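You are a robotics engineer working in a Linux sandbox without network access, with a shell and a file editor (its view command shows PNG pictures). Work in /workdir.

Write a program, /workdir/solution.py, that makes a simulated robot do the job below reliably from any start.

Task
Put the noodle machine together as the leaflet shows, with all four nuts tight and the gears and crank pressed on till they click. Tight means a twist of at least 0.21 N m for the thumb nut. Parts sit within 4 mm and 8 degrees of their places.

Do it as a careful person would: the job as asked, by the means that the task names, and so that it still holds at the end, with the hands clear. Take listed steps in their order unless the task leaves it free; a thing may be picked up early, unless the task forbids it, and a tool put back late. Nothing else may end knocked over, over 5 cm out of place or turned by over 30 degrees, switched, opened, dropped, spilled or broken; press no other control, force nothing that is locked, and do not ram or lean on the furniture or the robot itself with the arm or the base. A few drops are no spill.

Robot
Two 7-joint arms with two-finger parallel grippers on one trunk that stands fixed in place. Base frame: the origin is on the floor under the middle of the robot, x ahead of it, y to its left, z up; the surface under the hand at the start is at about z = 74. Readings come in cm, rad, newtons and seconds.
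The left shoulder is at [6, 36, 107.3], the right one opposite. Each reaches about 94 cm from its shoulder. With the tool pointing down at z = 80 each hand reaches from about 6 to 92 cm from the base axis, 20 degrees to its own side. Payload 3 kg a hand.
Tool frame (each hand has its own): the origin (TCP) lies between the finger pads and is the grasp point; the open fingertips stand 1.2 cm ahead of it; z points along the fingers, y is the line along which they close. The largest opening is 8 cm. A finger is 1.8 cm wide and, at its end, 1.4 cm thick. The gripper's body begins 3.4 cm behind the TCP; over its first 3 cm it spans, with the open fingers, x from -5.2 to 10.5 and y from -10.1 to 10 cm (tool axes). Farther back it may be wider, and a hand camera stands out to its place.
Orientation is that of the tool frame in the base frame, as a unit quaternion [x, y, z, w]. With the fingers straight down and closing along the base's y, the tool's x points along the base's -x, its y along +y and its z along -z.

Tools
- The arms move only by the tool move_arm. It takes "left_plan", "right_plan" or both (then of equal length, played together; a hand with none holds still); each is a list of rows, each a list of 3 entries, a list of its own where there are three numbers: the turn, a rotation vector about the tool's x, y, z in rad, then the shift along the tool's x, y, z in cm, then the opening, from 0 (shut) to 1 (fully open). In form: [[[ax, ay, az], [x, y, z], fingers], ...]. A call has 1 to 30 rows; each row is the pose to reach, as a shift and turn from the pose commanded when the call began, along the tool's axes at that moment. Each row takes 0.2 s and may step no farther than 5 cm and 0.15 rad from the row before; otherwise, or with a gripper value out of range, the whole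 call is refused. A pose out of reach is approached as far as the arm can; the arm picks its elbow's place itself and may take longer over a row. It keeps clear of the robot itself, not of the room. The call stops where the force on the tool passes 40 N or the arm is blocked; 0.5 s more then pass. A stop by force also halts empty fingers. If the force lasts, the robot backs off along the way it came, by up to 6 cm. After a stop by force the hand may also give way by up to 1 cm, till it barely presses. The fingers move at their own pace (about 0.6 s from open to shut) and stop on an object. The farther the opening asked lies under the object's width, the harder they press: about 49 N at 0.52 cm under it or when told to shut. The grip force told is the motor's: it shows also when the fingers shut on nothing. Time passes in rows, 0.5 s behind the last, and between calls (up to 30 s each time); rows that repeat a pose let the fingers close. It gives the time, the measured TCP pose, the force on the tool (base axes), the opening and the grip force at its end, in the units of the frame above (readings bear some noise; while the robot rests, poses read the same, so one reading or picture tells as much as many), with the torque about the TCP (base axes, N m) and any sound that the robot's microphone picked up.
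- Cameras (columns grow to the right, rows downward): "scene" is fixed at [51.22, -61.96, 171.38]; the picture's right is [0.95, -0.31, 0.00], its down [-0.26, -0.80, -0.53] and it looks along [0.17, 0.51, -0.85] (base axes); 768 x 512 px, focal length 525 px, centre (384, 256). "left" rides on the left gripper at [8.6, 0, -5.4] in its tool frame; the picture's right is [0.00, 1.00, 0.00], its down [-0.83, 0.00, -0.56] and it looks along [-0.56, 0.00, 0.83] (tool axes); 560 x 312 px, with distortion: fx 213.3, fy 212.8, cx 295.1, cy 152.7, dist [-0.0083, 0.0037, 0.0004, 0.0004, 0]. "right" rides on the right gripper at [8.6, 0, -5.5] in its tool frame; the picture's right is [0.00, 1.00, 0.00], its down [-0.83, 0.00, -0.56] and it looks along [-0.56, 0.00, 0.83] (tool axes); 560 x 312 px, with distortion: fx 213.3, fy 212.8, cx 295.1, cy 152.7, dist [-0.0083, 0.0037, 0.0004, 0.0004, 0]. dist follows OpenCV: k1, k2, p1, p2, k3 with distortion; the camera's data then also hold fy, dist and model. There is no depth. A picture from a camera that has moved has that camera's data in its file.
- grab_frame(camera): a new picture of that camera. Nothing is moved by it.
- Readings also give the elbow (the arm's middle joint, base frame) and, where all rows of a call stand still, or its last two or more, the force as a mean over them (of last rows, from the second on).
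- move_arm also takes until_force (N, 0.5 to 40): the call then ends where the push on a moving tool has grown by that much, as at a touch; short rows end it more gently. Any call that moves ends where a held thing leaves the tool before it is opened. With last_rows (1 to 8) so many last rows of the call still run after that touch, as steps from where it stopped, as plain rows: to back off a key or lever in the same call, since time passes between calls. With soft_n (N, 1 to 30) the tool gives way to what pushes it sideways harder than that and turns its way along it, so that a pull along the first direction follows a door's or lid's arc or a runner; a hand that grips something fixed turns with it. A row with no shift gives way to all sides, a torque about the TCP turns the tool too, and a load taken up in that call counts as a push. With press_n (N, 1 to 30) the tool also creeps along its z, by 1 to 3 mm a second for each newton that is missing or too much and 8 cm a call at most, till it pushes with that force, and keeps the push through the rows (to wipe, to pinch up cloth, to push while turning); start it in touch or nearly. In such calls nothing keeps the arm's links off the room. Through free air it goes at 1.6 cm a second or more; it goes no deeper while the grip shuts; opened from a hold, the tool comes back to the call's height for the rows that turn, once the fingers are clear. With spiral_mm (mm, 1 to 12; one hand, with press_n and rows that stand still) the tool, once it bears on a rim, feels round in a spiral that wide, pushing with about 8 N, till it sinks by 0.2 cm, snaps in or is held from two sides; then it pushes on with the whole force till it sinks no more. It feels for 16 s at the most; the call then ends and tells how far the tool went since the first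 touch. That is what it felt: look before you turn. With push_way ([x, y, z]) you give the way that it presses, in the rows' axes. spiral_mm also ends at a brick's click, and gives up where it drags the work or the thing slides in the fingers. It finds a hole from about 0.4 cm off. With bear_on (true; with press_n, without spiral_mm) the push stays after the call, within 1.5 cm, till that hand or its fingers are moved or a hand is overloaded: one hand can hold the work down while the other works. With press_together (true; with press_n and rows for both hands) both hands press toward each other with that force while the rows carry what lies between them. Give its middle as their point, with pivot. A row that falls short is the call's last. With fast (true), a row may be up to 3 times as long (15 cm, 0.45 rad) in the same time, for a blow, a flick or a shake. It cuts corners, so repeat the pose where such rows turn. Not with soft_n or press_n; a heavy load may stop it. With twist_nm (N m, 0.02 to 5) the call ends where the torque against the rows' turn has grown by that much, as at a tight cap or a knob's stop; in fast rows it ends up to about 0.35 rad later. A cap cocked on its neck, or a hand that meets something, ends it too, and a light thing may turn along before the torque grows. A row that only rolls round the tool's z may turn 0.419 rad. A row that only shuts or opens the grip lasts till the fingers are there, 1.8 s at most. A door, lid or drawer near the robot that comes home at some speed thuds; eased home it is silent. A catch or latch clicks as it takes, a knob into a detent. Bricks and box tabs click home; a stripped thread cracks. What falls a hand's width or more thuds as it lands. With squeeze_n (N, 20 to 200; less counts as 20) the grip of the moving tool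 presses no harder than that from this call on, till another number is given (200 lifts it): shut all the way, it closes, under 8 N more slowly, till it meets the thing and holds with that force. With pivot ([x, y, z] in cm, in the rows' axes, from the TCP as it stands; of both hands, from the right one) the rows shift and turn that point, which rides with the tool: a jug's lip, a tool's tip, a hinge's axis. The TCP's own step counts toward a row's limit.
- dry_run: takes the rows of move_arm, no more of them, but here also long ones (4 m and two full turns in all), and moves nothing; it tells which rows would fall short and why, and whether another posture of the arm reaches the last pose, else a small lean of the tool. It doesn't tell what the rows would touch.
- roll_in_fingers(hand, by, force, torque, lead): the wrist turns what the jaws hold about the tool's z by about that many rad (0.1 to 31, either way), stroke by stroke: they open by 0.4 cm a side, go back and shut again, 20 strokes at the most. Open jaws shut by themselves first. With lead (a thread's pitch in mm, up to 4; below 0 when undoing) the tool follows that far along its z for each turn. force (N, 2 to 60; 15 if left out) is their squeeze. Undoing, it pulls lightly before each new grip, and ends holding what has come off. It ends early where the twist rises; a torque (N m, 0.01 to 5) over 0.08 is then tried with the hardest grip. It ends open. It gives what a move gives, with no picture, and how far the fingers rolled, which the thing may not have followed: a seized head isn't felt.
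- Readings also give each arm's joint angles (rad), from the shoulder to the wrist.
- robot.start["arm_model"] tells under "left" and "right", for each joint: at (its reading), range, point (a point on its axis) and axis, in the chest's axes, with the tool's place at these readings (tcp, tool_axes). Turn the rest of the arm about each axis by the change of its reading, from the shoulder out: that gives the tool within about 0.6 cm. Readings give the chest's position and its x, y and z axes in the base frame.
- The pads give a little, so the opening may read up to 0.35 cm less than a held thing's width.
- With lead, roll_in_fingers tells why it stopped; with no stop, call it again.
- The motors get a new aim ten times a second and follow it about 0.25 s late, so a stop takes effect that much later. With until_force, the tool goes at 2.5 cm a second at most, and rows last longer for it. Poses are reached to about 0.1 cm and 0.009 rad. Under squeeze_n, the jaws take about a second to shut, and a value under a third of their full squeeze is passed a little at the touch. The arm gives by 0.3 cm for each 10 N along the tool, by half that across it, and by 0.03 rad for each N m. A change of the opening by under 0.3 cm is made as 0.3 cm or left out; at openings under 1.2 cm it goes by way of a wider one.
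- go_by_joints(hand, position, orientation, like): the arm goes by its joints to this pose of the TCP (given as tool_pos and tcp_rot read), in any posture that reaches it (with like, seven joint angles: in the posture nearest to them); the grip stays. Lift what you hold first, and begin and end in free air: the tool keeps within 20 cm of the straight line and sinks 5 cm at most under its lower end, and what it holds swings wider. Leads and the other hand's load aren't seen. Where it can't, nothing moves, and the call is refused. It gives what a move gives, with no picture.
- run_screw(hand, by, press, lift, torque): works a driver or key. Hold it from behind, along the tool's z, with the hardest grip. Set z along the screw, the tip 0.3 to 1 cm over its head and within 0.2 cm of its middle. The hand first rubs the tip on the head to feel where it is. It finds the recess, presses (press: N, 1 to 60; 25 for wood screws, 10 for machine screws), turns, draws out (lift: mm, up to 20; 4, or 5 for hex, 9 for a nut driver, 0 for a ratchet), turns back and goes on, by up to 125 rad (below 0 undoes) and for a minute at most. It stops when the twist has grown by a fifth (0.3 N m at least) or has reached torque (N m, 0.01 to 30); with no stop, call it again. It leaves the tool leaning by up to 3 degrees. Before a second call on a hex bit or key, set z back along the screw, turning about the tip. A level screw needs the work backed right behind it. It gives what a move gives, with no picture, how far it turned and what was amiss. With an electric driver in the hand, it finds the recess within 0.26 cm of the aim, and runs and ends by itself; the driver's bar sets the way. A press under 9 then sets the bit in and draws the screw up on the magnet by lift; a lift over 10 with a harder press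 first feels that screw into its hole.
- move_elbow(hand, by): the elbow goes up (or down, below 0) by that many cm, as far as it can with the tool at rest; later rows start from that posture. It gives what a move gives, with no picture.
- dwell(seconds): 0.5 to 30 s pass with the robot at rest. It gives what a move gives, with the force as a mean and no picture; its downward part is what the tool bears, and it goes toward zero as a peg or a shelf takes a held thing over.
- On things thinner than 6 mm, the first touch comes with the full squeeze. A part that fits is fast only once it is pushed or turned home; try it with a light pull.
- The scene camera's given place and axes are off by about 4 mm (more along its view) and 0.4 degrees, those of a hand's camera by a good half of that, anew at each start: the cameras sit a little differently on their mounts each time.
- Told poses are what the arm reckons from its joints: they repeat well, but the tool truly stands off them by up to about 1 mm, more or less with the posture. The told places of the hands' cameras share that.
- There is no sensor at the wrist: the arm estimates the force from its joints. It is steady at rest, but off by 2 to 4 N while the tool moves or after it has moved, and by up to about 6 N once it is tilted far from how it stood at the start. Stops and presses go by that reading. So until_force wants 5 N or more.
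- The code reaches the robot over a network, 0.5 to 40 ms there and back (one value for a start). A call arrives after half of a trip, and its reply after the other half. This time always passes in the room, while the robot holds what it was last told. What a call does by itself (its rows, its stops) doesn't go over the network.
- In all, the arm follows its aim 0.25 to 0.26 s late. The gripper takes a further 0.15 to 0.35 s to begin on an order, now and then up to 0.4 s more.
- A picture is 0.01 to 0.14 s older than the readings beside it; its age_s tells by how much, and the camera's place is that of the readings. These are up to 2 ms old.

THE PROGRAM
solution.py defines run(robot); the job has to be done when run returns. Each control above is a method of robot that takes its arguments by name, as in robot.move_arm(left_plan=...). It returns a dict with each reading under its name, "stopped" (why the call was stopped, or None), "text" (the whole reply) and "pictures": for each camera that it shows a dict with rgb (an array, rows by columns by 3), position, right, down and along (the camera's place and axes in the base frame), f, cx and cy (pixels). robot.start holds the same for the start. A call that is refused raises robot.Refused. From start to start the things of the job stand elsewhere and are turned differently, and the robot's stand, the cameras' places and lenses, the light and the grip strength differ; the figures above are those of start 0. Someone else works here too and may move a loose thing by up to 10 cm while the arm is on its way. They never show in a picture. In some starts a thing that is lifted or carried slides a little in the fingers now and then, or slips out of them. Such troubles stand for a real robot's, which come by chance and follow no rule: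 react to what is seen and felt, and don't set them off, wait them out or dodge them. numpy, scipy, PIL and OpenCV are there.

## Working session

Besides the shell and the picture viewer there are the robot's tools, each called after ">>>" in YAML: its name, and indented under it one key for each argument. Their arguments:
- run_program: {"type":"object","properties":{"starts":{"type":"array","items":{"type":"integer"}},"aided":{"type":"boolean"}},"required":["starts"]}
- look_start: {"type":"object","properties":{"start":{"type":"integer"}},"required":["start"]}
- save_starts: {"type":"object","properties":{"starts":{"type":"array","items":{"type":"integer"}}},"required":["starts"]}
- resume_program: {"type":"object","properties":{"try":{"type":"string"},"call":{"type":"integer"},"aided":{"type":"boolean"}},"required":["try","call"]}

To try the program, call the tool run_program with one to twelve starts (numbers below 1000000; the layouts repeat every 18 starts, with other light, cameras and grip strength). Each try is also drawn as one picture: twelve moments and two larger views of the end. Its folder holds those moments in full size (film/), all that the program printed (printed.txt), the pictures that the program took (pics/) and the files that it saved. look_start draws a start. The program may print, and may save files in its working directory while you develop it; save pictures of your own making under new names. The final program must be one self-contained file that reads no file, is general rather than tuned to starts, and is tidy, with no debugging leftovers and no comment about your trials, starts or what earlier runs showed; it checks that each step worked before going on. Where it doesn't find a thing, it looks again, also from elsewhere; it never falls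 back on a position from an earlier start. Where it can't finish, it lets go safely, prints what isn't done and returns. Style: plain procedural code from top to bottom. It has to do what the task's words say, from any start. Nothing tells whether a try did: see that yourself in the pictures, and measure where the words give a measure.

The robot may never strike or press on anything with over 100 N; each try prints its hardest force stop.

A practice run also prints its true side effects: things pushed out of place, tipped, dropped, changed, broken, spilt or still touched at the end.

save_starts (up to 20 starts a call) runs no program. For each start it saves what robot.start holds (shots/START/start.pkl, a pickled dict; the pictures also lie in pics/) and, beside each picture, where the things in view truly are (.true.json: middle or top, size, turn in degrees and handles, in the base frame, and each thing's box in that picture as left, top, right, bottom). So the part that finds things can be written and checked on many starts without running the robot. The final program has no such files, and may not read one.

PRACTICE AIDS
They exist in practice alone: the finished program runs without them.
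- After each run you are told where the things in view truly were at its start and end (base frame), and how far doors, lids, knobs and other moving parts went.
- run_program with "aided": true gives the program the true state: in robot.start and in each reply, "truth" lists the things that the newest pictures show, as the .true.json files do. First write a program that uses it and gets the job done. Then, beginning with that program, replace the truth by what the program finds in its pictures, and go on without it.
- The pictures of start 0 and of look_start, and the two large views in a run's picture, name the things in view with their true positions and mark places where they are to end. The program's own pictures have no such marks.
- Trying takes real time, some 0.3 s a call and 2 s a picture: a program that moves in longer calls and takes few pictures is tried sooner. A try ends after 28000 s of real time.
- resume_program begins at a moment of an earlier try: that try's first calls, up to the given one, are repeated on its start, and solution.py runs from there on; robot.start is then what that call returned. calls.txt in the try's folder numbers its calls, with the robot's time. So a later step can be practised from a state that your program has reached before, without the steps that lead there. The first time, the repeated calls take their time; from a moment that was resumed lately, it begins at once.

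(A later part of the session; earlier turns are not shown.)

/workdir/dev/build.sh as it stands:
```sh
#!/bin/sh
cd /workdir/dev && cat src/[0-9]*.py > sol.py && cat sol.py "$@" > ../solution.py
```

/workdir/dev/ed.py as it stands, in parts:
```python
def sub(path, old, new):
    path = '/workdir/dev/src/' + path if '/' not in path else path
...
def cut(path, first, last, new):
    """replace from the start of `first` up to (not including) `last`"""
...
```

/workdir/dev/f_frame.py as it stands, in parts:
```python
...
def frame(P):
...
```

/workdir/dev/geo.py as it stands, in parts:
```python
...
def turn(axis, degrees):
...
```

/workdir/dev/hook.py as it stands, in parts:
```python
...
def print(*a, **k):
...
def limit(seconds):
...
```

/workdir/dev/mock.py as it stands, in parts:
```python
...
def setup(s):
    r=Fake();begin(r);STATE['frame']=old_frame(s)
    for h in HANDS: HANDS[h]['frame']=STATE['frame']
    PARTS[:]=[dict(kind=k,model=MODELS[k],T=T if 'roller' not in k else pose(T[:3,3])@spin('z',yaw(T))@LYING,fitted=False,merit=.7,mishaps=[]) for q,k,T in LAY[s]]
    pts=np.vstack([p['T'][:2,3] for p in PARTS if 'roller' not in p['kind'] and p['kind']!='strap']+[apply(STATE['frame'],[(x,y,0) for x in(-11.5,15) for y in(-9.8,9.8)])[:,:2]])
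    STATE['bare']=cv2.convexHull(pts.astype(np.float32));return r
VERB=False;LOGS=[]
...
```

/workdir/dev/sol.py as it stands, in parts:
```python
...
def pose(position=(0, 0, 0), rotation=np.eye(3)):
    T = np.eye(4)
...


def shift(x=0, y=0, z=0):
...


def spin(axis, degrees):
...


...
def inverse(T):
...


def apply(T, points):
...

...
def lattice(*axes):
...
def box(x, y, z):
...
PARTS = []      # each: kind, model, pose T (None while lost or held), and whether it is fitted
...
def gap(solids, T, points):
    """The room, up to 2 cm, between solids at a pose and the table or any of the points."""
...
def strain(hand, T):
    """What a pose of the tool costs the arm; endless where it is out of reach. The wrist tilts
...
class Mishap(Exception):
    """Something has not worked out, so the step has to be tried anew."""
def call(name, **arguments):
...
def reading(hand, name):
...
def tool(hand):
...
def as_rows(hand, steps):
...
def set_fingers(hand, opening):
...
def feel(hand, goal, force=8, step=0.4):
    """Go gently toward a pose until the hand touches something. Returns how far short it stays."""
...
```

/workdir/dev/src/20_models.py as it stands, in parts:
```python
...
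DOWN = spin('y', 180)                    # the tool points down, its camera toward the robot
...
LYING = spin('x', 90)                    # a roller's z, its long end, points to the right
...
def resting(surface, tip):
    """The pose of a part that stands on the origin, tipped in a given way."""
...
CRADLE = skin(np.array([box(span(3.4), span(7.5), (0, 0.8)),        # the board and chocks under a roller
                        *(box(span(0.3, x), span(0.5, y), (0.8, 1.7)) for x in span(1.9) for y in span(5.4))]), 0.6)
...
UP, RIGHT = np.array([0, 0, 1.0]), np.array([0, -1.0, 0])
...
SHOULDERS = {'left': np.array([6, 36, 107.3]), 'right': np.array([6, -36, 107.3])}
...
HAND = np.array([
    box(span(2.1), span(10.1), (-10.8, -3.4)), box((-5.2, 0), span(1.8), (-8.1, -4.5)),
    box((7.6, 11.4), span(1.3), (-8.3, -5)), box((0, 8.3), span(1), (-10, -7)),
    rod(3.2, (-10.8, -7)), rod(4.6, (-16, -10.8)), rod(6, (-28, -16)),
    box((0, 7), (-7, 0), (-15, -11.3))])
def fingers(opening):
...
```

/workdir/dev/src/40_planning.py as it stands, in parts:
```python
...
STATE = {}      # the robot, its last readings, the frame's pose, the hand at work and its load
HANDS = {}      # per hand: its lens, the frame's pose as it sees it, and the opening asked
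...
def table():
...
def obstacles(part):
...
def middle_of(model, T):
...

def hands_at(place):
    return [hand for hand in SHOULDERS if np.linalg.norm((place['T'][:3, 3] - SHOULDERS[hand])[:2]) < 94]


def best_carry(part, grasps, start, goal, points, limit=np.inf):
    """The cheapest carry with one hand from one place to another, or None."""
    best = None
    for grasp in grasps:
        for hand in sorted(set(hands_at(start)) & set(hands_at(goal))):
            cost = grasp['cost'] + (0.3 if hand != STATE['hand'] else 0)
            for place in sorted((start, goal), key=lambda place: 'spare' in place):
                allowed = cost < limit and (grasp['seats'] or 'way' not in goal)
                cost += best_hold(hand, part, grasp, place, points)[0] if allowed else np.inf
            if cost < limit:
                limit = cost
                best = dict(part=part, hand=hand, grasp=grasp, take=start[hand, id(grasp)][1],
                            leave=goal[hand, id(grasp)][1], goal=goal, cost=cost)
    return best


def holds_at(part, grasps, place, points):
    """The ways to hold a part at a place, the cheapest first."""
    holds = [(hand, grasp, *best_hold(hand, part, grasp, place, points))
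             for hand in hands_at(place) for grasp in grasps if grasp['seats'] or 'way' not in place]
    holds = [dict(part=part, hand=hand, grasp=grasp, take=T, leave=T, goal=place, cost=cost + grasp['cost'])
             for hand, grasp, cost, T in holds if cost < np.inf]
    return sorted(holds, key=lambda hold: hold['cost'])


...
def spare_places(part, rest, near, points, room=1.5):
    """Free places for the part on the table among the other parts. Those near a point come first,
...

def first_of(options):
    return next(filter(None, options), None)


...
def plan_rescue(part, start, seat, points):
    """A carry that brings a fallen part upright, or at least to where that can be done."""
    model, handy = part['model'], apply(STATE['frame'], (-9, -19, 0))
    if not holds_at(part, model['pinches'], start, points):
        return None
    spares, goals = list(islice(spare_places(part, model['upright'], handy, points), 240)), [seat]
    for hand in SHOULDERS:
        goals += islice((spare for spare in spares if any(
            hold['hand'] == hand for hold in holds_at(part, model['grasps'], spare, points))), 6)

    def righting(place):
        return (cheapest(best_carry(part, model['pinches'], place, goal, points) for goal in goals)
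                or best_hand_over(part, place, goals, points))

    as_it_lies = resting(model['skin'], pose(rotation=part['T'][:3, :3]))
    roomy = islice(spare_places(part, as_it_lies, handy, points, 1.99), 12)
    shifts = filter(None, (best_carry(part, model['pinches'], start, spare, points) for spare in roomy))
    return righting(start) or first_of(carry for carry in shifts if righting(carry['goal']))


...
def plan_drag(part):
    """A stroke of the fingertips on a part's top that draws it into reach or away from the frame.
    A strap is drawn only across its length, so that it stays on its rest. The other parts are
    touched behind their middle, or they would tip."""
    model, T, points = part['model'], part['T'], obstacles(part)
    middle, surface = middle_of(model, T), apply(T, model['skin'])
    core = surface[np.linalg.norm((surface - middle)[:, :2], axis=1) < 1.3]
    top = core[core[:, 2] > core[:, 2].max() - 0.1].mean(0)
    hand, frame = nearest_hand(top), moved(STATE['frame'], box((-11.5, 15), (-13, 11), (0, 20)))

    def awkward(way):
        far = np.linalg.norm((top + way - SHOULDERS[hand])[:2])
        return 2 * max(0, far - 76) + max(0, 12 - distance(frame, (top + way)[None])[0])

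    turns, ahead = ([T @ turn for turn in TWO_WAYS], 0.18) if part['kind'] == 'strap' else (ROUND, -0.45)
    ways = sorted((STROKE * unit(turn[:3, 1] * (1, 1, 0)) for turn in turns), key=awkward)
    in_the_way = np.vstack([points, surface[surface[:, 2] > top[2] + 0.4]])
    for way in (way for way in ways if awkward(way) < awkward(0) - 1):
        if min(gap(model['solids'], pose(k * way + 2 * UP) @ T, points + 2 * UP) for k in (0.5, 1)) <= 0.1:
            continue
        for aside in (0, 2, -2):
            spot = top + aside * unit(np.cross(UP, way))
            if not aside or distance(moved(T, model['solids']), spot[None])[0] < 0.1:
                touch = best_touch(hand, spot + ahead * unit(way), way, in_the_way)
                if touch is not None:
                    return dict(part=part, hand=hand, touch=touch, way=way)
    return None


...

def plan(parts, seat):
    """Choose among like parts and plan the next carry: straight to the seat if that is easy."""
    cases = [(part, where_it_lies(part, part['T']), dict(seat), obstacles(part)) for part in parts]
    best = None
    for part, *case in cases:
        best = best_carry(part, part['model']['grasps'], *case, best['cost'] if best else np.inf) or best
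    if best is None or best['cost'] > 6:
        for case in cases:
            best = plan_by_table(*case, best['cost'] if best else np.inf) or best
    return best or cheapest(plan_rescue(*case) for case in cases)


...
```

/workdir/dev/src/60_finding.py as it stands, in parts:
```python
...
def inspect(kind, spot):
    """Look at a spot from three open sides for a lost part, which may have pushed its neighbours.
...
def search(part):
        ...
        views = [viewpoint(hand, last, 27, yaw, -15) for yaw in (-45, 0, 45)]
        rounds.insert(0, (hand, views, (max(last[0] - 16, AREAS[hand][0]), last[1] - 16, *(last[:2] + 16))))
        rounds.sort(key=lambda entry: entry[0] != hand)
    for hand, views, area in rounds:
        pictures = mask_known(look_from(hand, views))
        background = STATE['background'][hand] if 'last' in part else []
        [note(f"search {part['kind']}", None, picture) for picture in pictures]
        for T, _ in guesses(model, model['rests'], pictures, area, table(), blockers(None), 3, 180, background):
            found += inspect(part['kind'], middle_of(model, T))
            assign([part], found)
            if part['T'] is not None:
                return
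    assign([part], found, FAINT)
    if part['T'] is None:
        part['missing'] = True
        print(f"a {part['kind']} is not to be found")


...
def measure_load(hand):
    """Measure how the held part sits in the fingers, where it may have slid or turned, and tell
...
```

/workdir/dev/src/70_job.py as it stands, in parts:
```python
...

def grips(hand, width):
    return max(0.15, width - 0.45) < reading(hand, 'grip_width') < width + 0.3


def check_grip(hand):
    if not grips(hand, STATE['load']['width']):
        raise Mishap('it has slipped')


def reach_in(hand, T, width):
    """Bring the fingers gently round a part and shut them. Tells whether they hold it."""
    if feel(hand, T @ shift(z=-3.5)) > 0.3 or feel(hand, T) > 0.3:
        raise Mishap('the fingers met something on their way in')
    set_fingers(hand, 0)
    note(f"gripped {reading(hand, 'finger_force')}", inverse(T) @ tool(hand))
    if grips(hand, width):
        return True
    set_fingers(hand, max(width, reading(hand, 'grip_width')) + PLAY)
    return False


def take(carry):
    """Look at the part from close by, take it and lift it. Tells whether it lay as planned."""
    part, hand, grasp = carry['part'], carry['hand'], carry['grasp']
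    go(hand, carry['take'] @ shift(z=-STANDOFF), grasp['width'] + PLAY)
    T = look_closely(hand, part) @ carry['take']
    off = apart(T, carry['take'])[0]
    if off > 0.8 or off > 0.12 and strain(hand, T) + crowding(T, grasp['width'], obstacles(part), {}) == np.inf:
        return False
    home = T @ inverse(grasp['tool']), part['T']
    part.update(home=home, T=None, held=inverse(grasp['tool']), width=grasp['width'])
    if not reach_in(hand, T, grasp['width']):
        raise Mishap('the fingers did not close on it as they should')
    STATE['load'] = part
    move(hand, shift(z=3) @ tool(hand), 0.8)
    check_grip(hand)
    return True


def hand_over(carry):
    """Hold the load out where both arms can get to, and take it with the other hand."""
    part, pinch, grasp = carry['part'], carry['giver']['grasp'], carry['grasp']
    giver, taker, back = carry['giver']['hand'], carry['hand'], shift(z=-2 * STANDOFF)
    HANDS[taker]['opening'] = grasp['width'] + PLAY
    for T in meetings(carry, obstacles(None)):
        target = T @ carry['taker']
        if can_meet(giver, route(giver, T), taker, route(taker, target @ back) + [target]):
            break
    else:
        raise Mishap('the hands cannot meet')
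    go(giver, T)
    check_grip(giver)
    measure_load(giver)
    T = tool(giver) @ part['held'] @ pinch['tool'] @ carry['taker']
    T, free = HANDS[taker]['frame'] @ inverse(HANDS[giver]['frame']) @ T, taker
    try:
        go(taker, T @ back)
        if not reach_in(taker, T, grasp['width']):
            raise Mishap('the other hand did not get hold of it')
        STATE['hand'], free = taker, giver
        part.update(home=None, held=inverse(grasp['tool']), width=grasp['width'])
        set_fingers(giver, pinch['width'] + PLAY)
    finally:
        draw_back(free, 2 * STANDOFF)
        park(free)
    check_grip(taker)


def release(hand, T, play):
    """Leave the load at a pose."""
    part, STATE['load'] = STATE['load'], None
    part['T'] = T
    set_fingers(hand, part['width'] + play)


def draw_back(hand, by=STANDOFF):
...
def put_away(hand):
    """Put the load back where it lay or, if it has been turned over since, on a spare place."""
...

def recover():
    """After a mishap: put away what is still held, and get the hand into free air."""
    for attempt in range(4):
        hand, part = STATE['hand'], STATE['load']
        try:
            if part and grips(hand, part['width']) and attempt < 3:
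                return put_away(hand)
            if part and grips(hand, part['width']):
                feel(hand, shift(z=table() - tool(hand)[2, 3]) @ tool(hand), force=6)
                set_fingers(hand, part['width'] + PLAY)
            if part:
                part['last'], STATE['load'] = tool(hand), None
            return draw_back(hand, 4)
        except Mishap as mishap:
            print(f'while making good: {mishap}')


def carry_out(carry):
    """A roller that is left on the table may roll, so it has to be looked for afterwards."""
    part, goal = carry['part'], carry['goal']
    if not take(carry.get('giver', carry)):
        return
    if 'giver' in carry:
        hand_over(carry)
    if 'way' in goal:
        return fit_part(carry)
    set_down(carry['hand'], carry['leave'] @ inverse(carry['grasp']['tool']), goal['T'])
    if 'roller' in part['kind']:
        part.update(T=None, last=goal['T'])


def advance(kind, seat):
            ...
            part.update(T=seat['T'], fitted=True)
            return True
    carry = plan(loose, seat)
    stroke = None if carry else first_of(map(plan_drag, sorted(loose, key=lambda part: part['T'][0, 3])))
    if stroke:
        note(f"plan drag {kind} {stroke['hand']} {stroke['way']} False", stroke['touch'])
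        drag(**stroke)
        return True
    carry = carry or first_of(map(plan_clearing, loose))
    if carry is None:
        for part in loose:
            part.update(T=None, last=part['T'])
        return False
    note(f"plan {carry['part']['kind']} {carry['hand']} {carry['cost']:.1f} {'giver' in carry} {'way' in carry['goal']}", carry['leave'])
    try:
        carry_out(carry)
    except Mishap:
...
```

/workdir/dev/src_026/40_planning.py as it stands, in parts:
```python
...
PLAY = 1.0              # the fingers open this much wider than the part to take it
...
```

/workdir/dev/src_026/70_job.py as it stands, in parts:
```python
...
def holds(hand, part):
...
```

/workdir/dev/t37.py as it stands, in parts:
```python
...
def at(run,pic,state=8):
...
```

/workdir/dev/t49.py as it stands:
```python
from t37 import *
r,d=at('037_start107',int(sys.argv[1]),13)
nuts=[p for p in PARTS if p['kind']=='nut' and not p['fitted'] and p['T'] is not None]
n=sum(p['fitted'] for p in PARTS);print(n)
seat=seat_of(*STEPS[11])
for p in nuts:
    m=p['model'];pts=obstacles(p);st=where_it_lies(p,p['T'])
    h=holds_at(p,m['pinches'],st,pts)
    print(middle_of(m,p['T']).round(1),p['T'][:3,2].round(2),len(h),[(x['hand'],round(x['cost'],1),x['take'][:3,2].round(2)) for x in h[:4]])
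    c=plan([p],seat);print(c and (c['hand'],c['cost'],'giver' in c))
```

```bash
cd /workdir/dev; cat > e.py <<'E'
from ed import *
sub('40_planning.py','''def plan(parts, seat):''','''def plan_grab(part):
    """A carry that takes an awkwardly lying part to a spare place, gripping it from above across
    whatever comes between the fingers."""
    model, T, points, grasps = part['model'], part['T'], obstacles(part), []
    for yaw, lean, back in lattice(range(0, 360, 15), (0, 20, -20), (0, 0.45, 0.85)):
        over = pose(middle_of(model, T)) @ spin('z', yaw) @ spin('y', lean) @ DOWN @ shift(z=-back)
        x, y, z = apply(inverse(over) @ T, model['skin']).T
        y = y[(np.abs(x) < 0.9) & (z < 1.2)]
        if len(y) > 9 and np.ptp(y) < 8 - PLAY:
            grasps.append(dict(tool=inverse(T) @ over @ shift(y=y.min() + np.ptp(y) / 2), width=np.ptp(y),
                               cost=3 * back + abs(lean) / 20, seats=False, rough=True))
    start = dict(T=T, turns=[np.eye(4)])
    return first_of(best_carry(part, grasps, start, dict(spare, turns=[np.eye(4)]), points)
                    for spare in roomy_places(part, points))


def plan(parts, seat):''')
sub('40_planning.py','''def first_of(options):''','''def handy():
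    """A point on the table to which both hands can get."""
    return apply(STATE['frame'], (-9, -19, 0))


def roomy_places(part, points):
    """A few handy places with much room, for a fallen part as it lies."""
    as_it_lies = resting(part['model']['skin'], pose(rotation=part['T'][:3, :3]))
    return islice(spare_places(part, as_it_lies, handy(), points, 1.99), 12)


def first_of(options):''')
sub('40_planning.py','''    model, handy = part['model'], apply(STATE['frame'], (-9, -19, 0))
''','''    model = part['model']
''')
sub('40_planning.py','''model['upright'], handy, points), 240))''','''model['upright'], handy(), points), 240))''')
sub('40_planning.py','''    as_it_lies = resting(model['skin'], pose(rotation=part['T'][:3, :3]))
    roomy = islice(spare_places(part, as_it_lies, handy, points, 1.99), 12)
    shifts = filter(None, (best_carry(part, model['pinches'], start, spare, points) for spare in roomy))
    return righting(start) or first_of(carry for carry in shifts if righting(carry['goal']))
''','''    shifts = (best_carry(part, model['pinches'], start, spare, points) for spare in roomy_places(part, points))
    return righting(start) or first_of(carry for carry in shifts if carry and righting(carry['goal']))
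''')
sub('40_planning.py','''def hands_at(place):
    return [hand for hand in SHOULDERS if np.linalg.norm((place['T'][:3, 3] - SHOULDERS[hand])[:2]) < 94]
''','''def hands_at(T):
    """The hands that may get to a place."""
    return [hand for hand in SHOULDERS if np.linalg.norm((T[:3, 3] - SHOULDERS[hand])[:2]) < 91]
''')
sub('40_planning.py','set(hands_at(start)) & set(hands_at(goal))',"set(hands_at(start['T'])) & set(hands_at(goal['T']))")
sub('40_planning.py','for hand in hands_at(place) for',"for hand in hands_at(place['T']) for")
sub('60_finding.py','''            found += inspect(part['kind'], middle_of(model, T))
''','''            found += inspect(part['kind'], middle_of(model, T)) if hands_at(T) else []
''')
sub('70_job.py','''def grips(hand, width):
    return max(0.15, width - 0.45) < reading(hand, 'grip_width') < width + 0.3


def check_grip(hand):
    if not grips(hand, STATE['load']['width']):
        raise Mishap('it has slipped')


def reach_in(hand, T, width):
    """Bring the fingers gently round a part and shut them. Tells whether they hold it."""
''','''def holds(hand):
    return HANDS[hand]['opening'] == 0 and reading(hand, 'grip_width') > 0.15


def grips(hand, width):
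    return holds(hand) and -0.45 < reading(hand, 'grip_width') - width < 0.3


def check_grip(hand):
    if not holds(hand):
        raise Mishap('it has slipped')


def reach_in(hand, T, grasp):
    """Bring the fingers gently round a part and shut them. Tells whether they hold it."""
''')
sub('70_job.py','''    if grips(hand, width):
        return True
    set_fingers(hand, max(width, reading(hand, 'grip_width')) + PLAY)
''','''    if holds(hand) if 'rough' in grasp else grips(hand, grasp['width']):
        return True
    set_fingers(hand, max(grasp['width'], reading(hand, 'grip_width')) + PLAY)
''')
sub('70_job.py',"if not reach_in(hand, T, grasp['width']):","if not reach_in(hand, T, grasp):")
sub('70_job.py',"if not reach_in(taker, T, grasp['width']):","if not reach_in(taker, T, grasp):")
sub('70_job.py',"set_fingers(hand, part['width'] + play)","set_fingers(hand, max(part['width'], reading(hand, 'grip_width')) + play)")
sub('70_job.py','''    check_grip(hand)
    if not measure_load(hand) and not part['mishaps']:
''','''    check_grip(hand)
    if not grips(hand, part['width']):
        raise Mishap('it has turned in the fingers')
    if not measure_load(hand) and not part['mishaps']:
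''')
sub('70_job.py','''            if part and grips(hand, part['width']) and attempt < 3:
                return put_away(hand)
            if part and grips(hand, part['width']):
''','''            if part and holds(hand) and attempt < 3:
                return put_away(hand)
            if part and holds(hand):
''')
sub('70_job.py','''    """A roller that is left on the table may roll, so it has to be looked for afterwards."""
''','''    """A roller, or what was gripped roughly, may roll on the table, so it is to be looked for there."""
''')
sub('70_job.py',"""    if 'roller' in part['kind']:
        part.update(T=None, last=goal['T'])""","""    if 'roller' in part['kind'] or 'rough' in carry['grasp']:
        part.update(T=None, last=goal['T'])""")
sub('70_job.py',"carry = carry or first_of(map(plan_clearing, loose))","carry = carry or first_of(map(plan_clearing, loose)) or first_of(map(plan_grab, loose))")
E
python3 e.py; sh build.sh; cat >> t49.py <<'E'
    t=time.time();c=plan_grab(p);print(c and (c['hand'],c['cost'],c['grasp']['width'],c['take'].round(2),c['goal']['T'][:3,3]),time.time()-t)
E
sed -i "s/^r,d=at(\(.*\))$/r,d=at(\1);STATE['cradles']=[]/" t49.py; OMP_NUM_THREADS=1 python3 t49.py 135;  OMP_NUM_THREADS=1 python3 t49.py 87 | tail -22
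```

```text
11
[64.2 -6.4 83.7] [-0.63 -0.05 -0.78] 0 []
None
('right', np.float64(4.023758323005171), np.float64(2.8474338902987366), array([[-0.5 , -0.87,  0.  , 64.1 ],
       [-0.87,  0.5 ,  0.  , -6.3 ],
       [-0.  , -0.  , -1.  , 84.53],
       [ 0.  ,  0.  ,  0.  ,  1.  ]]), array([ 64.56, -21.96,  76.08])) 1.0125112533569336
10
[ 71.4 -35.9  74.8] [-0.  0.  1.] 18 [('right', np.float64(1.5), array([ 0., -0., -1.])), ('right', np.float64(1.5), array([ 0., -0., -1.])), ('right', np.float64(1.9), array([ 0., -0., -1.])), ('right', np.float64(1.9), array([ 0., -0., -1.]))]
('right', np.float64(0.3016949521360966), False)
('right', np.float64(2.855590954942468), np.float64(2.820271444384259), array([[ -0.71,  -0.71,   0.  ,  71.41],
       [ -0.71,   0.71,   0.  , -35.94],
       [ -0.  ,  -0.  ,  -1.  ,  75.69],
       [  0.  ,   0.  ,   0.  ,   1.  ]]), array([ 64.  , -22.  ,  73.95])) 0.3668839931488037
[69.  -0.2 83.5] [ 0.63 -0.   -0.78] 0 []
None
None 1.086216688156128
[ 69.4 -27.1  74.8] [-0. -0.  1.] 18 [('right', np.float64(1.5), array([ 0.,  0., -1.])), ('right', np.float64(1.5), array([ 0.,  0., -1.])), ('right', np.float64(1.9), array([ 0.,  0., -1.])), ('right', np.float64(1.9), array([ 0.,  0., -1.]))]
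('right', np.float64(0.30316549723146236), False)
('right', np.float64(2.8515881179067053), np.float64(2.806844334679637), array([[ -0.5 ,  -0.87,   0.  ,  69.44],
       [ -0.87,   0.5 ,   0.  , -27.14],
       [ -0.  ,  -0.  ,  -1.  ,  75.69],
       [  0.  ,   0.  ,   0.  ,   1.  ]]), array([ 64.  , -22.  ,  73.95])) 0.3863799571990967
```

```bash
cd /workdir/dev; sed -i 's/(0, 20, -20), (0, 0.45, 0.85)):/(0, 20, -20), (0, 0.4, 0.8, 1.15)):/' src/40_planning.py; sh build.sh; OMP_NUM_THREADS=1 python3 t49.py 87 | grep -A6 "69.  -0.2"; grep -h "held thing left" ../runs/0[23]*/log.txt | grep "^   \[" | sed 's/.*\] \([0-9.]*\) stopped.*/\1/' | sort | uniq -c; grep -h -B3 "it has slipped" ../runs/03*/log.txt | cut -c1-150 | head -30
```

```text
[69.  -0.2 83.5] [ 0.63 -0.   -0.78] 0 []
None
None 1.3322651386260986
[ 69.4 -27.1  74.8] [-0. -0.  1.] 18 [('right', np.float64(1.5), array([ 0.,  0., -1.])), ('right', np.float64(1.5), array([ 0.,  0., -1.])), ('right', np.float64(1.9), array([ 0.,  0., -1.])), ('right', np.float64(1.9), array([ 0.,  0., -1.]))]
('right', np.float64(0.30316549723146236), False)
('right', np.float64(2.701588117906706), np.float64(2.806844334679637), array([[ -0.5 ,  -0.87,   0.  ,  69.44],
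       [ -0.87,   0.5 ,   0.  , -27.14],
      1    [168] move_arm [ 57.48 -15.41  91.26] [-0.9  0.2 -1.8] 0.0 heard: thud | stopped in row 11 (right hand): the held thing left the tool; the commanded pose is now the measured one
      1    [214] move_arm [68.74 31.34 89.06] [-1.6  0.5  0.7] 0.0 heard: thud | stopped in row 10 (left hand): the held thing left the tool; the commanded pose is now the measured one
      1    [236] move_arm [ 60.64 -31.34  82.71] [-0.3 -1.2  1.5] 0.0 right hand out of reach, approached as far as the arm can: row 10 (row 10: joint 6 at its end (1 is at the shoulder); short by 0.4 cm and 0.105 rad) | stopped in row 11 (right hand): the held thing left the tool; the commanded pose is now the measured one
      1    [363] move_arm [82.13 23.42 91.53] [ 0.9 -1.7  0.2] 0.0 heard: thud | stopped in row 13 (left hand): the held thing left the tool; the commanded pose is now the measured one
      1    [377] move_arm [ 68.12 -24.01  90.82] [-0.3 -1.9 -0.2] 0.0 heard: thud | stopped in row 7 (right hand): the held thing left the tool; the commanded pose is now the measured one
      1    [762] move_arm [ 67.5  -19.45  85.31] [ 0.8 -2.  -1.4] 0.0 heard: thud | stopped in row 5 (right hand): the held thing left the tool; the commanded pose is now the measured one
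     36 0.0
      1 0.82
      1 2.3
      1 2.83
      1 3.2
      1 3.36
      1 3.53
```

```bash
cd /workdir/dev; grep "held thing left" ../runs/0[23]*/log.txt | grep ":   \[" | grep -v "\] 0.0 " | cut -c9-150; cat > t50.py <<'E'
from t37 import *
r,d=at('037_start107',87,13);STATE['cradles']=[]
p=[p for p in PARTS if p['kind']=='nut' and not p['fitted'] and p['T'] is not None and p['T'][2,3]>80][0]
m=p['model'];pts=obstacles(p);T=p['T']
for yaw in range(0,360,30):
  for back in (0.8,1.15):
    over = pose(middle_of(m, T)) @ spin('z', yaw) @ DOWN @ shift(z=-back)
    x, y, z = apply(inverse(over) @ T, m['skin']).T;y = y[(np.abs(x) < 0.9) & (z < 1.2)];w=np.ptp(y);over=over@shift(y=y.min()+w/2)
    print(yaw,back,round(w,1),round(gap(np.vstack([fingers(w),fingers(w+1)]),over,pts),2),round(gap(HAND,over,pts),2),round(strain('left',over),1),round(strain('right',over),1))
E
OMP_NUM_THREADS=1 python3 t50.py
```

```text
026_start19/log.txt:   [64] move_arm [72.77 21.92 80.47] [ 1.5  0.4 -0.7] 3.36 stopped in row 5 (left hand): the held thing left the tool; the
026_start23/log.txt:   [65] move_arm [72.38 28.45 86.27] [-0.7 -0.4  0.5] 2.3 stopped in row 4 (left hand): the held thing left the tool; the 
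026_start24/log.txt:   [49] move_arm [77.58 30.77 80.47] [-0.7 -0.5 -1.2] 3.2 stopped in row 6 (left hand): the held thing left the tool; the 
026_start25/log.txt:   [50] move_arm [78.97 24.67 90.44] [-0.3  0.6 -0.2] 0.82 stopped in row 6 (left hand): the held thing left the tool; the
029_start10/log.txt:   [160] move_arm [58.7  -8.5  80.93] [1.8 1.1 0.7] 2.83 stopped in row 11 (right hand): the held thing left the tool; the
036_start118/log.txt:   [630] move_arm [73.18 35.61 78.92] [-2.  -1.2 -5.1] 3.53 stopped in row 3 (left hand): the held thing left the tool; t
0 0.8 2.8 -0.47 1.09 0.2 0.2
0 1.15 2.8 -0.5 1.44 0.2 0.2
30 0.8 3.0 -0.49 1.09 0.3 0.1
30 1.15 2.9 -0.3 1.44 0.3 0.1
60 0.8 2.9 -0.55 -0.25 0.6 0.0
60 1.15 2.6 -0.2 0.1 0.6 0.0
90 0.8 2.7 -0.55 1.92 inf 0.0
90 1.15 2.7 -0.2 2 inf 0.0
120 0.8 2.9 -0.55 0.34 inf 0.1
120 1.15 2.6 -0.2 0.24 inf 0.1
150 0.8 3.0 -0.49 1.09 0.6 0.2
150 1.15 2.9 -0.5 1.44 0.6 0.2
180 0.8 2.8 -0.47 1.09 0.3 0.3
180 1.15 2.8 -0.5 1.44 0.3 0.3
210 0.8 3.0 -0.49 1.09 0.2 0.6
210 1.15 2.9 -0.3 1.44 0.2 0.6
240 0.8 2.9 -0.55 -0.25 0.1 inf
240 1.15 2.6 -0.2 0.1 0.1 inf
270 0.8 2.7 -0.55 1.92 0.0 inf
270 1.15 2.7 -0.2 2 0.0 inf
300 0.8 2.9 -0.55 0.34 0.0 0.6
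300 1.15 2.6 -0.2 0.24 0.0 0.6
330 0.8 3.0 -0.49 1.09 0.1 0.3
330 1.15 2.9 -0.5 1.44 0.1 0.3
```

```bash
cd /workdir/dev; cat > e.py <<'E'
from ed import *
sub('40_planning.py','''    for yaw, lean, back in lattice(range(0, 360, 15), (0, 20, -20), (0, 0.4, 0.8, 1.15)):
        over = pose(middle_of(model, T)) @ spin('z', yaw) @ spin('y', lean) @ DOWN @ shift(z=-back)
''','''    for *turn, back in lattice(range(0, 360, 15), (0, 20, -20), (0, 15, -15), (0, 0.4, 0.8, 1.15)):
        over = pose(middle_of(model, T)) @ spin('ZYX', turn) @ DOWN @ shift(z=-back)
''')
sub('40_planning.py',"cost=3 * back + abs(lean) / 20, seats=False, rough=True))","cost=3 * back + np.hypot(*turn[1:]) / 20, seats=False, rough=True))")
cut('70_job.py','def recover():','def carry_out','''def recover():
    """After a mishap: put away what is still held, and get the hand into free air."""
    for attempt in range(4):
        hand, part = STATE['hand'], STATE['load']
        try:
            if part and holds(hand):
                set_fingers(hand, 0)
            if part and holds(hand) and attempt < 3:
                return put_away(hand)
            if part and holds(hand):
                feel(hand, shift(z=table() - tool(hand)[2, 3]) @ tool(hand), force=6)
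                set_fingers(hand, part['width'] + PLAY)
            if part:
                part['last'], STATE['load'] = tool(hand), None
            return draw_back(hand, 4)
        except Mishap as mishap:
            print(f'while making good: {mishap}')


''')
sub('70_job.py','''    """After a mishap: put away what is still held, and get the hand into free air."""
''','''    """After a mishap: put away what the fingers still hold once they have had time to shut,
    and get the hand into free air."""
''')
E
python3 e.py; sh build.sh; OMP_NUM_THREADS=1 python3 t49.py 87 | grep -A6 "69.  -0.2"; cat u7.py
```

```text
[69.  -0.2 83.5] [ 0.63 -0.   -0.78] 0 []
None
None 3.642875909805298
[ 69.4 -27.1  74.8] [-0. -0.  1.] 18 [('right', np.float64(1.5), array([ 0.,  0., -1.])), ('right', np.float64(1.5), array([ 0.,  0., -1.])), ('right', np.float64(1.9), array([ 0.,  0., -1.])), ('right', np.float64(1.9), array([ 0.,  0., -1.]))]
('right', np.float64(0.30316549723146236), False)
('right', np.float64(2.701588117906706), np.float64(2.806844334679637), array([[ -0.5 ,  -0.87,   0.  ,  69.44],
       [ -0.87,   0.5 ,   0.  , -27.14],

RNG = {}
def upset(carry):
    part, hand, grasp = carry['part'], carry['hand'], carry['grasp']; rng = RNG['r']
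    model, points = part['model'], obstacles(part)
    solids = np.vstack([whole_hand(8), moved(inverse(grasp['tool']), model['solids'])])
    near = part['home'][1][:3, 3] + np.r_[rng.normal(0, 3, 2), 0] + (0, rng.uniform(0, 8), 0)
    spot = next(spare_places(part, model['upright'], near, points, 1.5))['T'][:3, 3]
    want = rng.choice([0, -0.0, 0.45])
    for h in np.arange(6, 15):
        opts = [pose(spot + h * UP) @ spin('z', rng.uniform(0, 360)) @ spin('y', rng.uniform(40, 88)) @ spin('z', rng.uniform(0, 360)) @ DOWN for _ in range(150)]
        opts = [o for o in opts if (o @ part['held'])[2, 2] < 0.5 and strain(hand, o) < 3 and gap(solids, o, points) > 0.8]
        if opts: break
    else: return
    go(hand, opts[0]); up = (tool(hand) @ part['held'])[2, 2]
    set_fingers(hand, 8); log('== DROPPED', part['kind'], 'up', round(up, 2), 'at', tool(hand)[:3, 3])
    part['upset'] = True
    raise Mishap('dev drop')
_take = take
def take(carry):
    part = carry['part']; up = part['T'][2, 2]
    if up < 0.98 and 'roller' not in part['kind']: log('== TAKING', part['kind'], 'up', part['T'][2, :3], middle_of(part['model'], part['T']))
    if not _take(carry): return False
    if carry['hand'] == 'right' and 'roller' not in part['kind'] and part['kind'] != 'strap' and not part.get('upset') and RNG['r'].random() < 0.55 and time.time() - LIMIT['start'] < 5000: upset(carry)
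    return True
def turn_nut(nut, by, torque): return True
def tighten_nuts(): return True
_run = run
def run(robot):
    limit(7500); RNG['r'] = np.random.default_rng(int(robot.start['pictures']['scene']['rgb'].astype(int).sum()))
    try: _run(robot)
    except Exception: log(traceback.format_exc()); _print('CRASH')
```

```bash
cd /workdir/dev; cat > e.py <<'E'
from ed import *
sub('40_planning.py','''    for *turn, back in lattice(range(0, 360, 15), (0, 20, -20), (0, 15, -15), (0, 0.4, 0.8, 1.15)):
        over = pose(middle_of(model, T)) @ spin('ZYX', turn) @ DOWN @ shift(z=-back)
''','''    for yaw, lean, back in lattice(range(0, 360, 15), (0, 20, -20), (0, 0.4, 0.8, 1.15)):
        over = pose(middle_of(model, T)) @ spin('z', yaw) @ spin('y', lean) @ DOWN @ shift(z=-back)
''')
sub('40_planning.py',"cost=3 * back + np.hypot(*turn[1:]) / 20,","cost=3 * back + abs(lean) / 20,")
sub('40_planning.py','''    """A stroke of the fingertips on a part's top that draws it into reach or away from the frame.
    A strap is drawn only across its length, so that it stays on its rest. The other parts are
    touched behind their middle, or they would tip."""
''','''    """A stroke of the fingertips on a part's top that draws it into reach, away from the frame or,
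    if it lies on the rollers, away from the walls. A strap is drawn only across its length, so that
    it stays on its rest. The other parts are touched behind their middle, or they would tip."""
''')
sub('40_planning.py','''    def awkward(way):
        far =''','''    on_rollers = surface[:, 2].min() > table() + 6

    def awkward(way):
        if on_rollers:
            return abs(apply(inverse(STATE['frame']), top + way)[1])
        far =''')
sub('40_planning.py','''box((-11.5, 15), (-13, 11), (0, 20)))

    on_rollers''','''box((-11.5, 15), (-13, 11), (0, 20)))
    on_rollers''')
sub('40_planning.py','''        if min(gap(model['solids'], pose(k * way + 2 * UP) @ T, points + 2 * UP) for k in (0.5, 1)) <= 0.1:
''','''        stations = [pose(share * way + (2 + 0.4 * on_rollers) * UP) @ T for share in (0.5, 1)]
        if min(gap(model['solids'], station, points + 2 * UP) for station in stations) <= 0.1:
''')
E
python3 e.py; sh build.sh; cat >> t49.py <<'E'
    c=plan_drag(p);print('drag',c and (c['hand'],c['way'],c['touch'].round(2)))
E
OMP_NUM_THREADS=1 python3 t49.py 87 | grep -A7 "69.  -0.2"; OMP_NUM_THREADS=1 python3 t49.py 135 | tail -4
```

```text
[69.  -0.2 83.5] [ 0.63 -0.   -0.78] 0 []
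None
None 1.295917272567749
drag ('right', array([-0. , -4.5,  0. ]), array([[ 0.  ,  1.  ,  0.  , 69.46],
       [ 0.91, -0.  ,  0.42,  0.62],
       [ 0.42,  0.  , -0.91, 86.06],
       [ 0.  ,  0.  ,  0.  ,  1.  ]]))
[ 69.4 -27.1  74.8] [-0. -0.  1.] 18 [('right', np.float64(1.5), array([ 0.,  0., -1.])), ('right', np.float64(1.5), array([ 0.,  0., -1.])), ('right', np.float64(1.9), array([ 0.,  0., -1.])), ('right', np.float64(1.9), array([ 0.,  0., -1.]))]
drag ('right', array([0. , 4.5, 0. ]), array([[-0.  , -1.  , -0.  , 63.8 ],
       [-0.87,  0.  , -0.5 , -7.01],
       [ 0.5 ,  0.  , -0.87, 86.27],
       [ 0.  ,  0.  ,  0.  ,  1.  ]]))
```

```bash
cd /workdir/dev; cat > u11.py <<'E'

# stress: parts are let fall at a random row of their carry, while the hand moves; no nut turning
RNG = {}
_follow = follow
def follow(hand, path, **options):
    part = STATE['load']
    if part and hand == STATE['hand'] and not options and part.get('fuse') is not None and holds(hand):
        if part['fuse'] < len(path) and part['fuse'] < 22:
            k = part['fuse']; part['fuse'] = None
            stretch = (path + path[-1:] * 4)[:k + 4]
            rows = as_rows(hand, [inverse(tool(hand)) @ T for T in stretch])
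            for row in rows[hand + '_plan'][k:]: row[2] = min(1, (part['width'] + 1.5) / 8)
            call('move_arm', **rows); HANDS[hand]['opening'] = min(8, part['width'] + 1.5)
            log('== DROPPED', part['kind'], 'at', path[k][:3, 3]); raise Mishap('dev drop')
        part['fuse'] = max(0, part['fuse'] - len(path))
    return _follow(hand, path, **options)
_take = take
def take(carry):
    part, rng = carry['part'], RNG['r']
    if not part.get('upset') and time.time() - LIMIT['start'] < 5000:
        part['upset'] = True
        if rng.random() < 0.55: part['fuse'] = int(rng.integers(3, 27))
    return _take(carry)
_ido = do_step
def do_step(kind, T, way):
    if _ido(kind, T, way):
        for p in PARTS:
            if p['fitted']: p['fuse'] = None
        return True
    part = [p for p in PARTS if p['kind'] == kind and not p['fitted']]
    log('== GAVE UP', kind, [(t['centre'], t['tilt']) for t in STATE['readings'].get('truth', []) if kind.split()[-1] in t['name']]); _print('GAVE UP', kind)
    part[0].update(fitted=True, missing=True)
    return True
def turn_nut(nut, by, torque): return True
def tighten_nuts(): return True
_run = run
def run(robot):
    limit(7000); RNG['r'] = np.random.default_rng(int(robot.start['pictures']['scene']['rgb'].astype(int).sum()))
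    try: _run(robot)
    except Exception: log(traceback.format_exc()); _print('CRASH')
E
python3 - <<'E'
s=open('mock.py').read()
if 'CRADLE' not in s:
    s=s.replace("    STATE['bare']=cv2","    STATE['cradles']=[apply(shift(z=table()-p['T'][2,3])@p['T']@inverse(LYING),CRADLE) for p in PARTS if 'roller' in p['kind']]\n    STATE['bare']=cv2");open('mock.py','w').write(s)
E
sh build.sh; (OMP_NUM_THREADS=1 python3 mock.py "range(0,9)" > ma.txt 2>&1 &  OMP_NUM_THREADS=1 python3 mock.py "range(9,18)" > mb.txt 2>&1; wait); cat ma.txt mb.txt | sed 's/False //g; s/plan //g' | cut -c1-260
```

```text
0 cpu 23 robot 1884 calls 435 fitted 20 ['drag strap left [-4.5  0.1 -0. ] [92. 22.]', 'nut right 0.3 [ 58. -20.]', 'nut right 1.8 [ 68. -24.]', 'chute right 2.2 [ 86. -24.]']
1 cpu 23 robot 1881 calls 433 fitted 20 ['short keeper right 2.2 [ 62. -26.]', 'drag strap left [-4.5  -0.05 -0.  ] [92. 26.]', 'nut right 0.7 [ 60. -22.]', 'nut right 2.2 [ 68. -24.]']
2 cpu 18 robot 1862 calls 425 fitted 20 ['drag strap left [-4.49  0.31  0.  ] [92. 20.]', 'nut right 0.3 [ 58. -20.]', 'nut right 0.9 [ 68. -24.]']
3 cpu 17 robot 1867 calls 424 fitted 20 ['drag strap left [-4.39 -1.    0.  ] [92. 18.]', 'nut right 0.3 [ 58. -20.]', 'chute right 3.6 [ 87. -30.]']
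4 cpu 23 robot 1885 calls 436 fitted 20 ['drag strap left [-4.48  0.38 -0.  ] [91. 19.]', 'nut right 0.3 [ 58. -20.]', 'nut right 1.9 [ 68. -24.]', 'chute right 2.8 [ 82. -24.]']
5 cpu 23 robot 1859 calls 422 fitted 20 ['drag strap left [-4.38  1.02 -0.  ] [93. 20.]', 'nut right 0.3 [ 58. -20.]', 'nut right 2.9 [ 68. -24.]']
6 cpu 17 robot 1823 calls 410 fitted 20 ['nut right 0.3 [ 58. -20.]']
7 cpu 23 robot 1853 calls 422 fitted 20 ['drag strap left [-4.46 -0.6   0.  ] [93. 22.]', 'nut right 0.3 [ 58. -20.]', 'nut right 2.0 [ 68. -24.]']
8 cpu 15 robot 1838 calls 410 fitted 20 ['drag strap left [-4.5  -0.12  0.  ] [92. 23.]', 'nut right 0.7 [ 60. -22.]']
9 cpu 16 robot 1838 calls 416 fitted 20 ['drag strap left [-4.43 -0.78  0.  ] [91. 16.]', 'nut right 0.7 [ 60. -22.]']
10 cpu 13 robot 1826 calls 413 fitted 20 ['short keeper right 2.9 [ 62. -12.]', 'drag strap left [-4.32 -1.27 -0.  ] [94. 36.]']
11 cpu 22 robot 1859 calls 422 fitted 20 ['drag strap left [-4.45 -0.66 -0.  ] [92. 28.]', 'nut right 0.7 [ 60. -22.]', 'nut right 1.9 [ 68. -24.]']
12 cpu 25 robot 1872 calls 426 fitted 20 ['drag strap left [-4.41  0.9   0.  ] [93. 24.]', 'nut right 0.3 [ 58. -20.]', 'nut right 1.1 [ 68. -24.]']
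13 cpu 24 robot 1879 calls 429 fitted 20 ['drag strap left [-4.49 -0.31  0.  ] [92. 20.]', 'nut right 0.3 [ 58. -20.]', 'nut right 4.2 [ 64. -26.]']
14 cpu 23 robot 1875 calls 426 fitted 20 ['drag strap left [-4.48  0.37 -0.  ] [91. 21.]', 'nut right 0.3 [ 58. -20.]', 'nut right 3.3 [ 63. -24.]']
15 cpu 20 robot 1850 calls 417 fitted 20 ['short keeper right 1.9 [ 62. -22.]', 'drag strap left [-4.44 -0.72 -0.  ] [93. 20.]', 'nut right 0.7 [ 60. -22.]']
16 cpu 14 robot 1850 calls 413 fitted 20 ['drag strap left [-4.5  -0.03  0.  ] [92. 20.]', 'nut right 0.3 [ 58. -20.]']
17 cpu 15 robot 1851 calls 416 fitted 20 ['drag strap left [-4.5  -0.17  0.  ] [92. 29.]', 'nut right 0.3 [ 58. -20.]']
```

```bash
cd /workdir/dev; cp -r src src_038; sh build.sh hook.py u11.py
```

```text
(no output)
```

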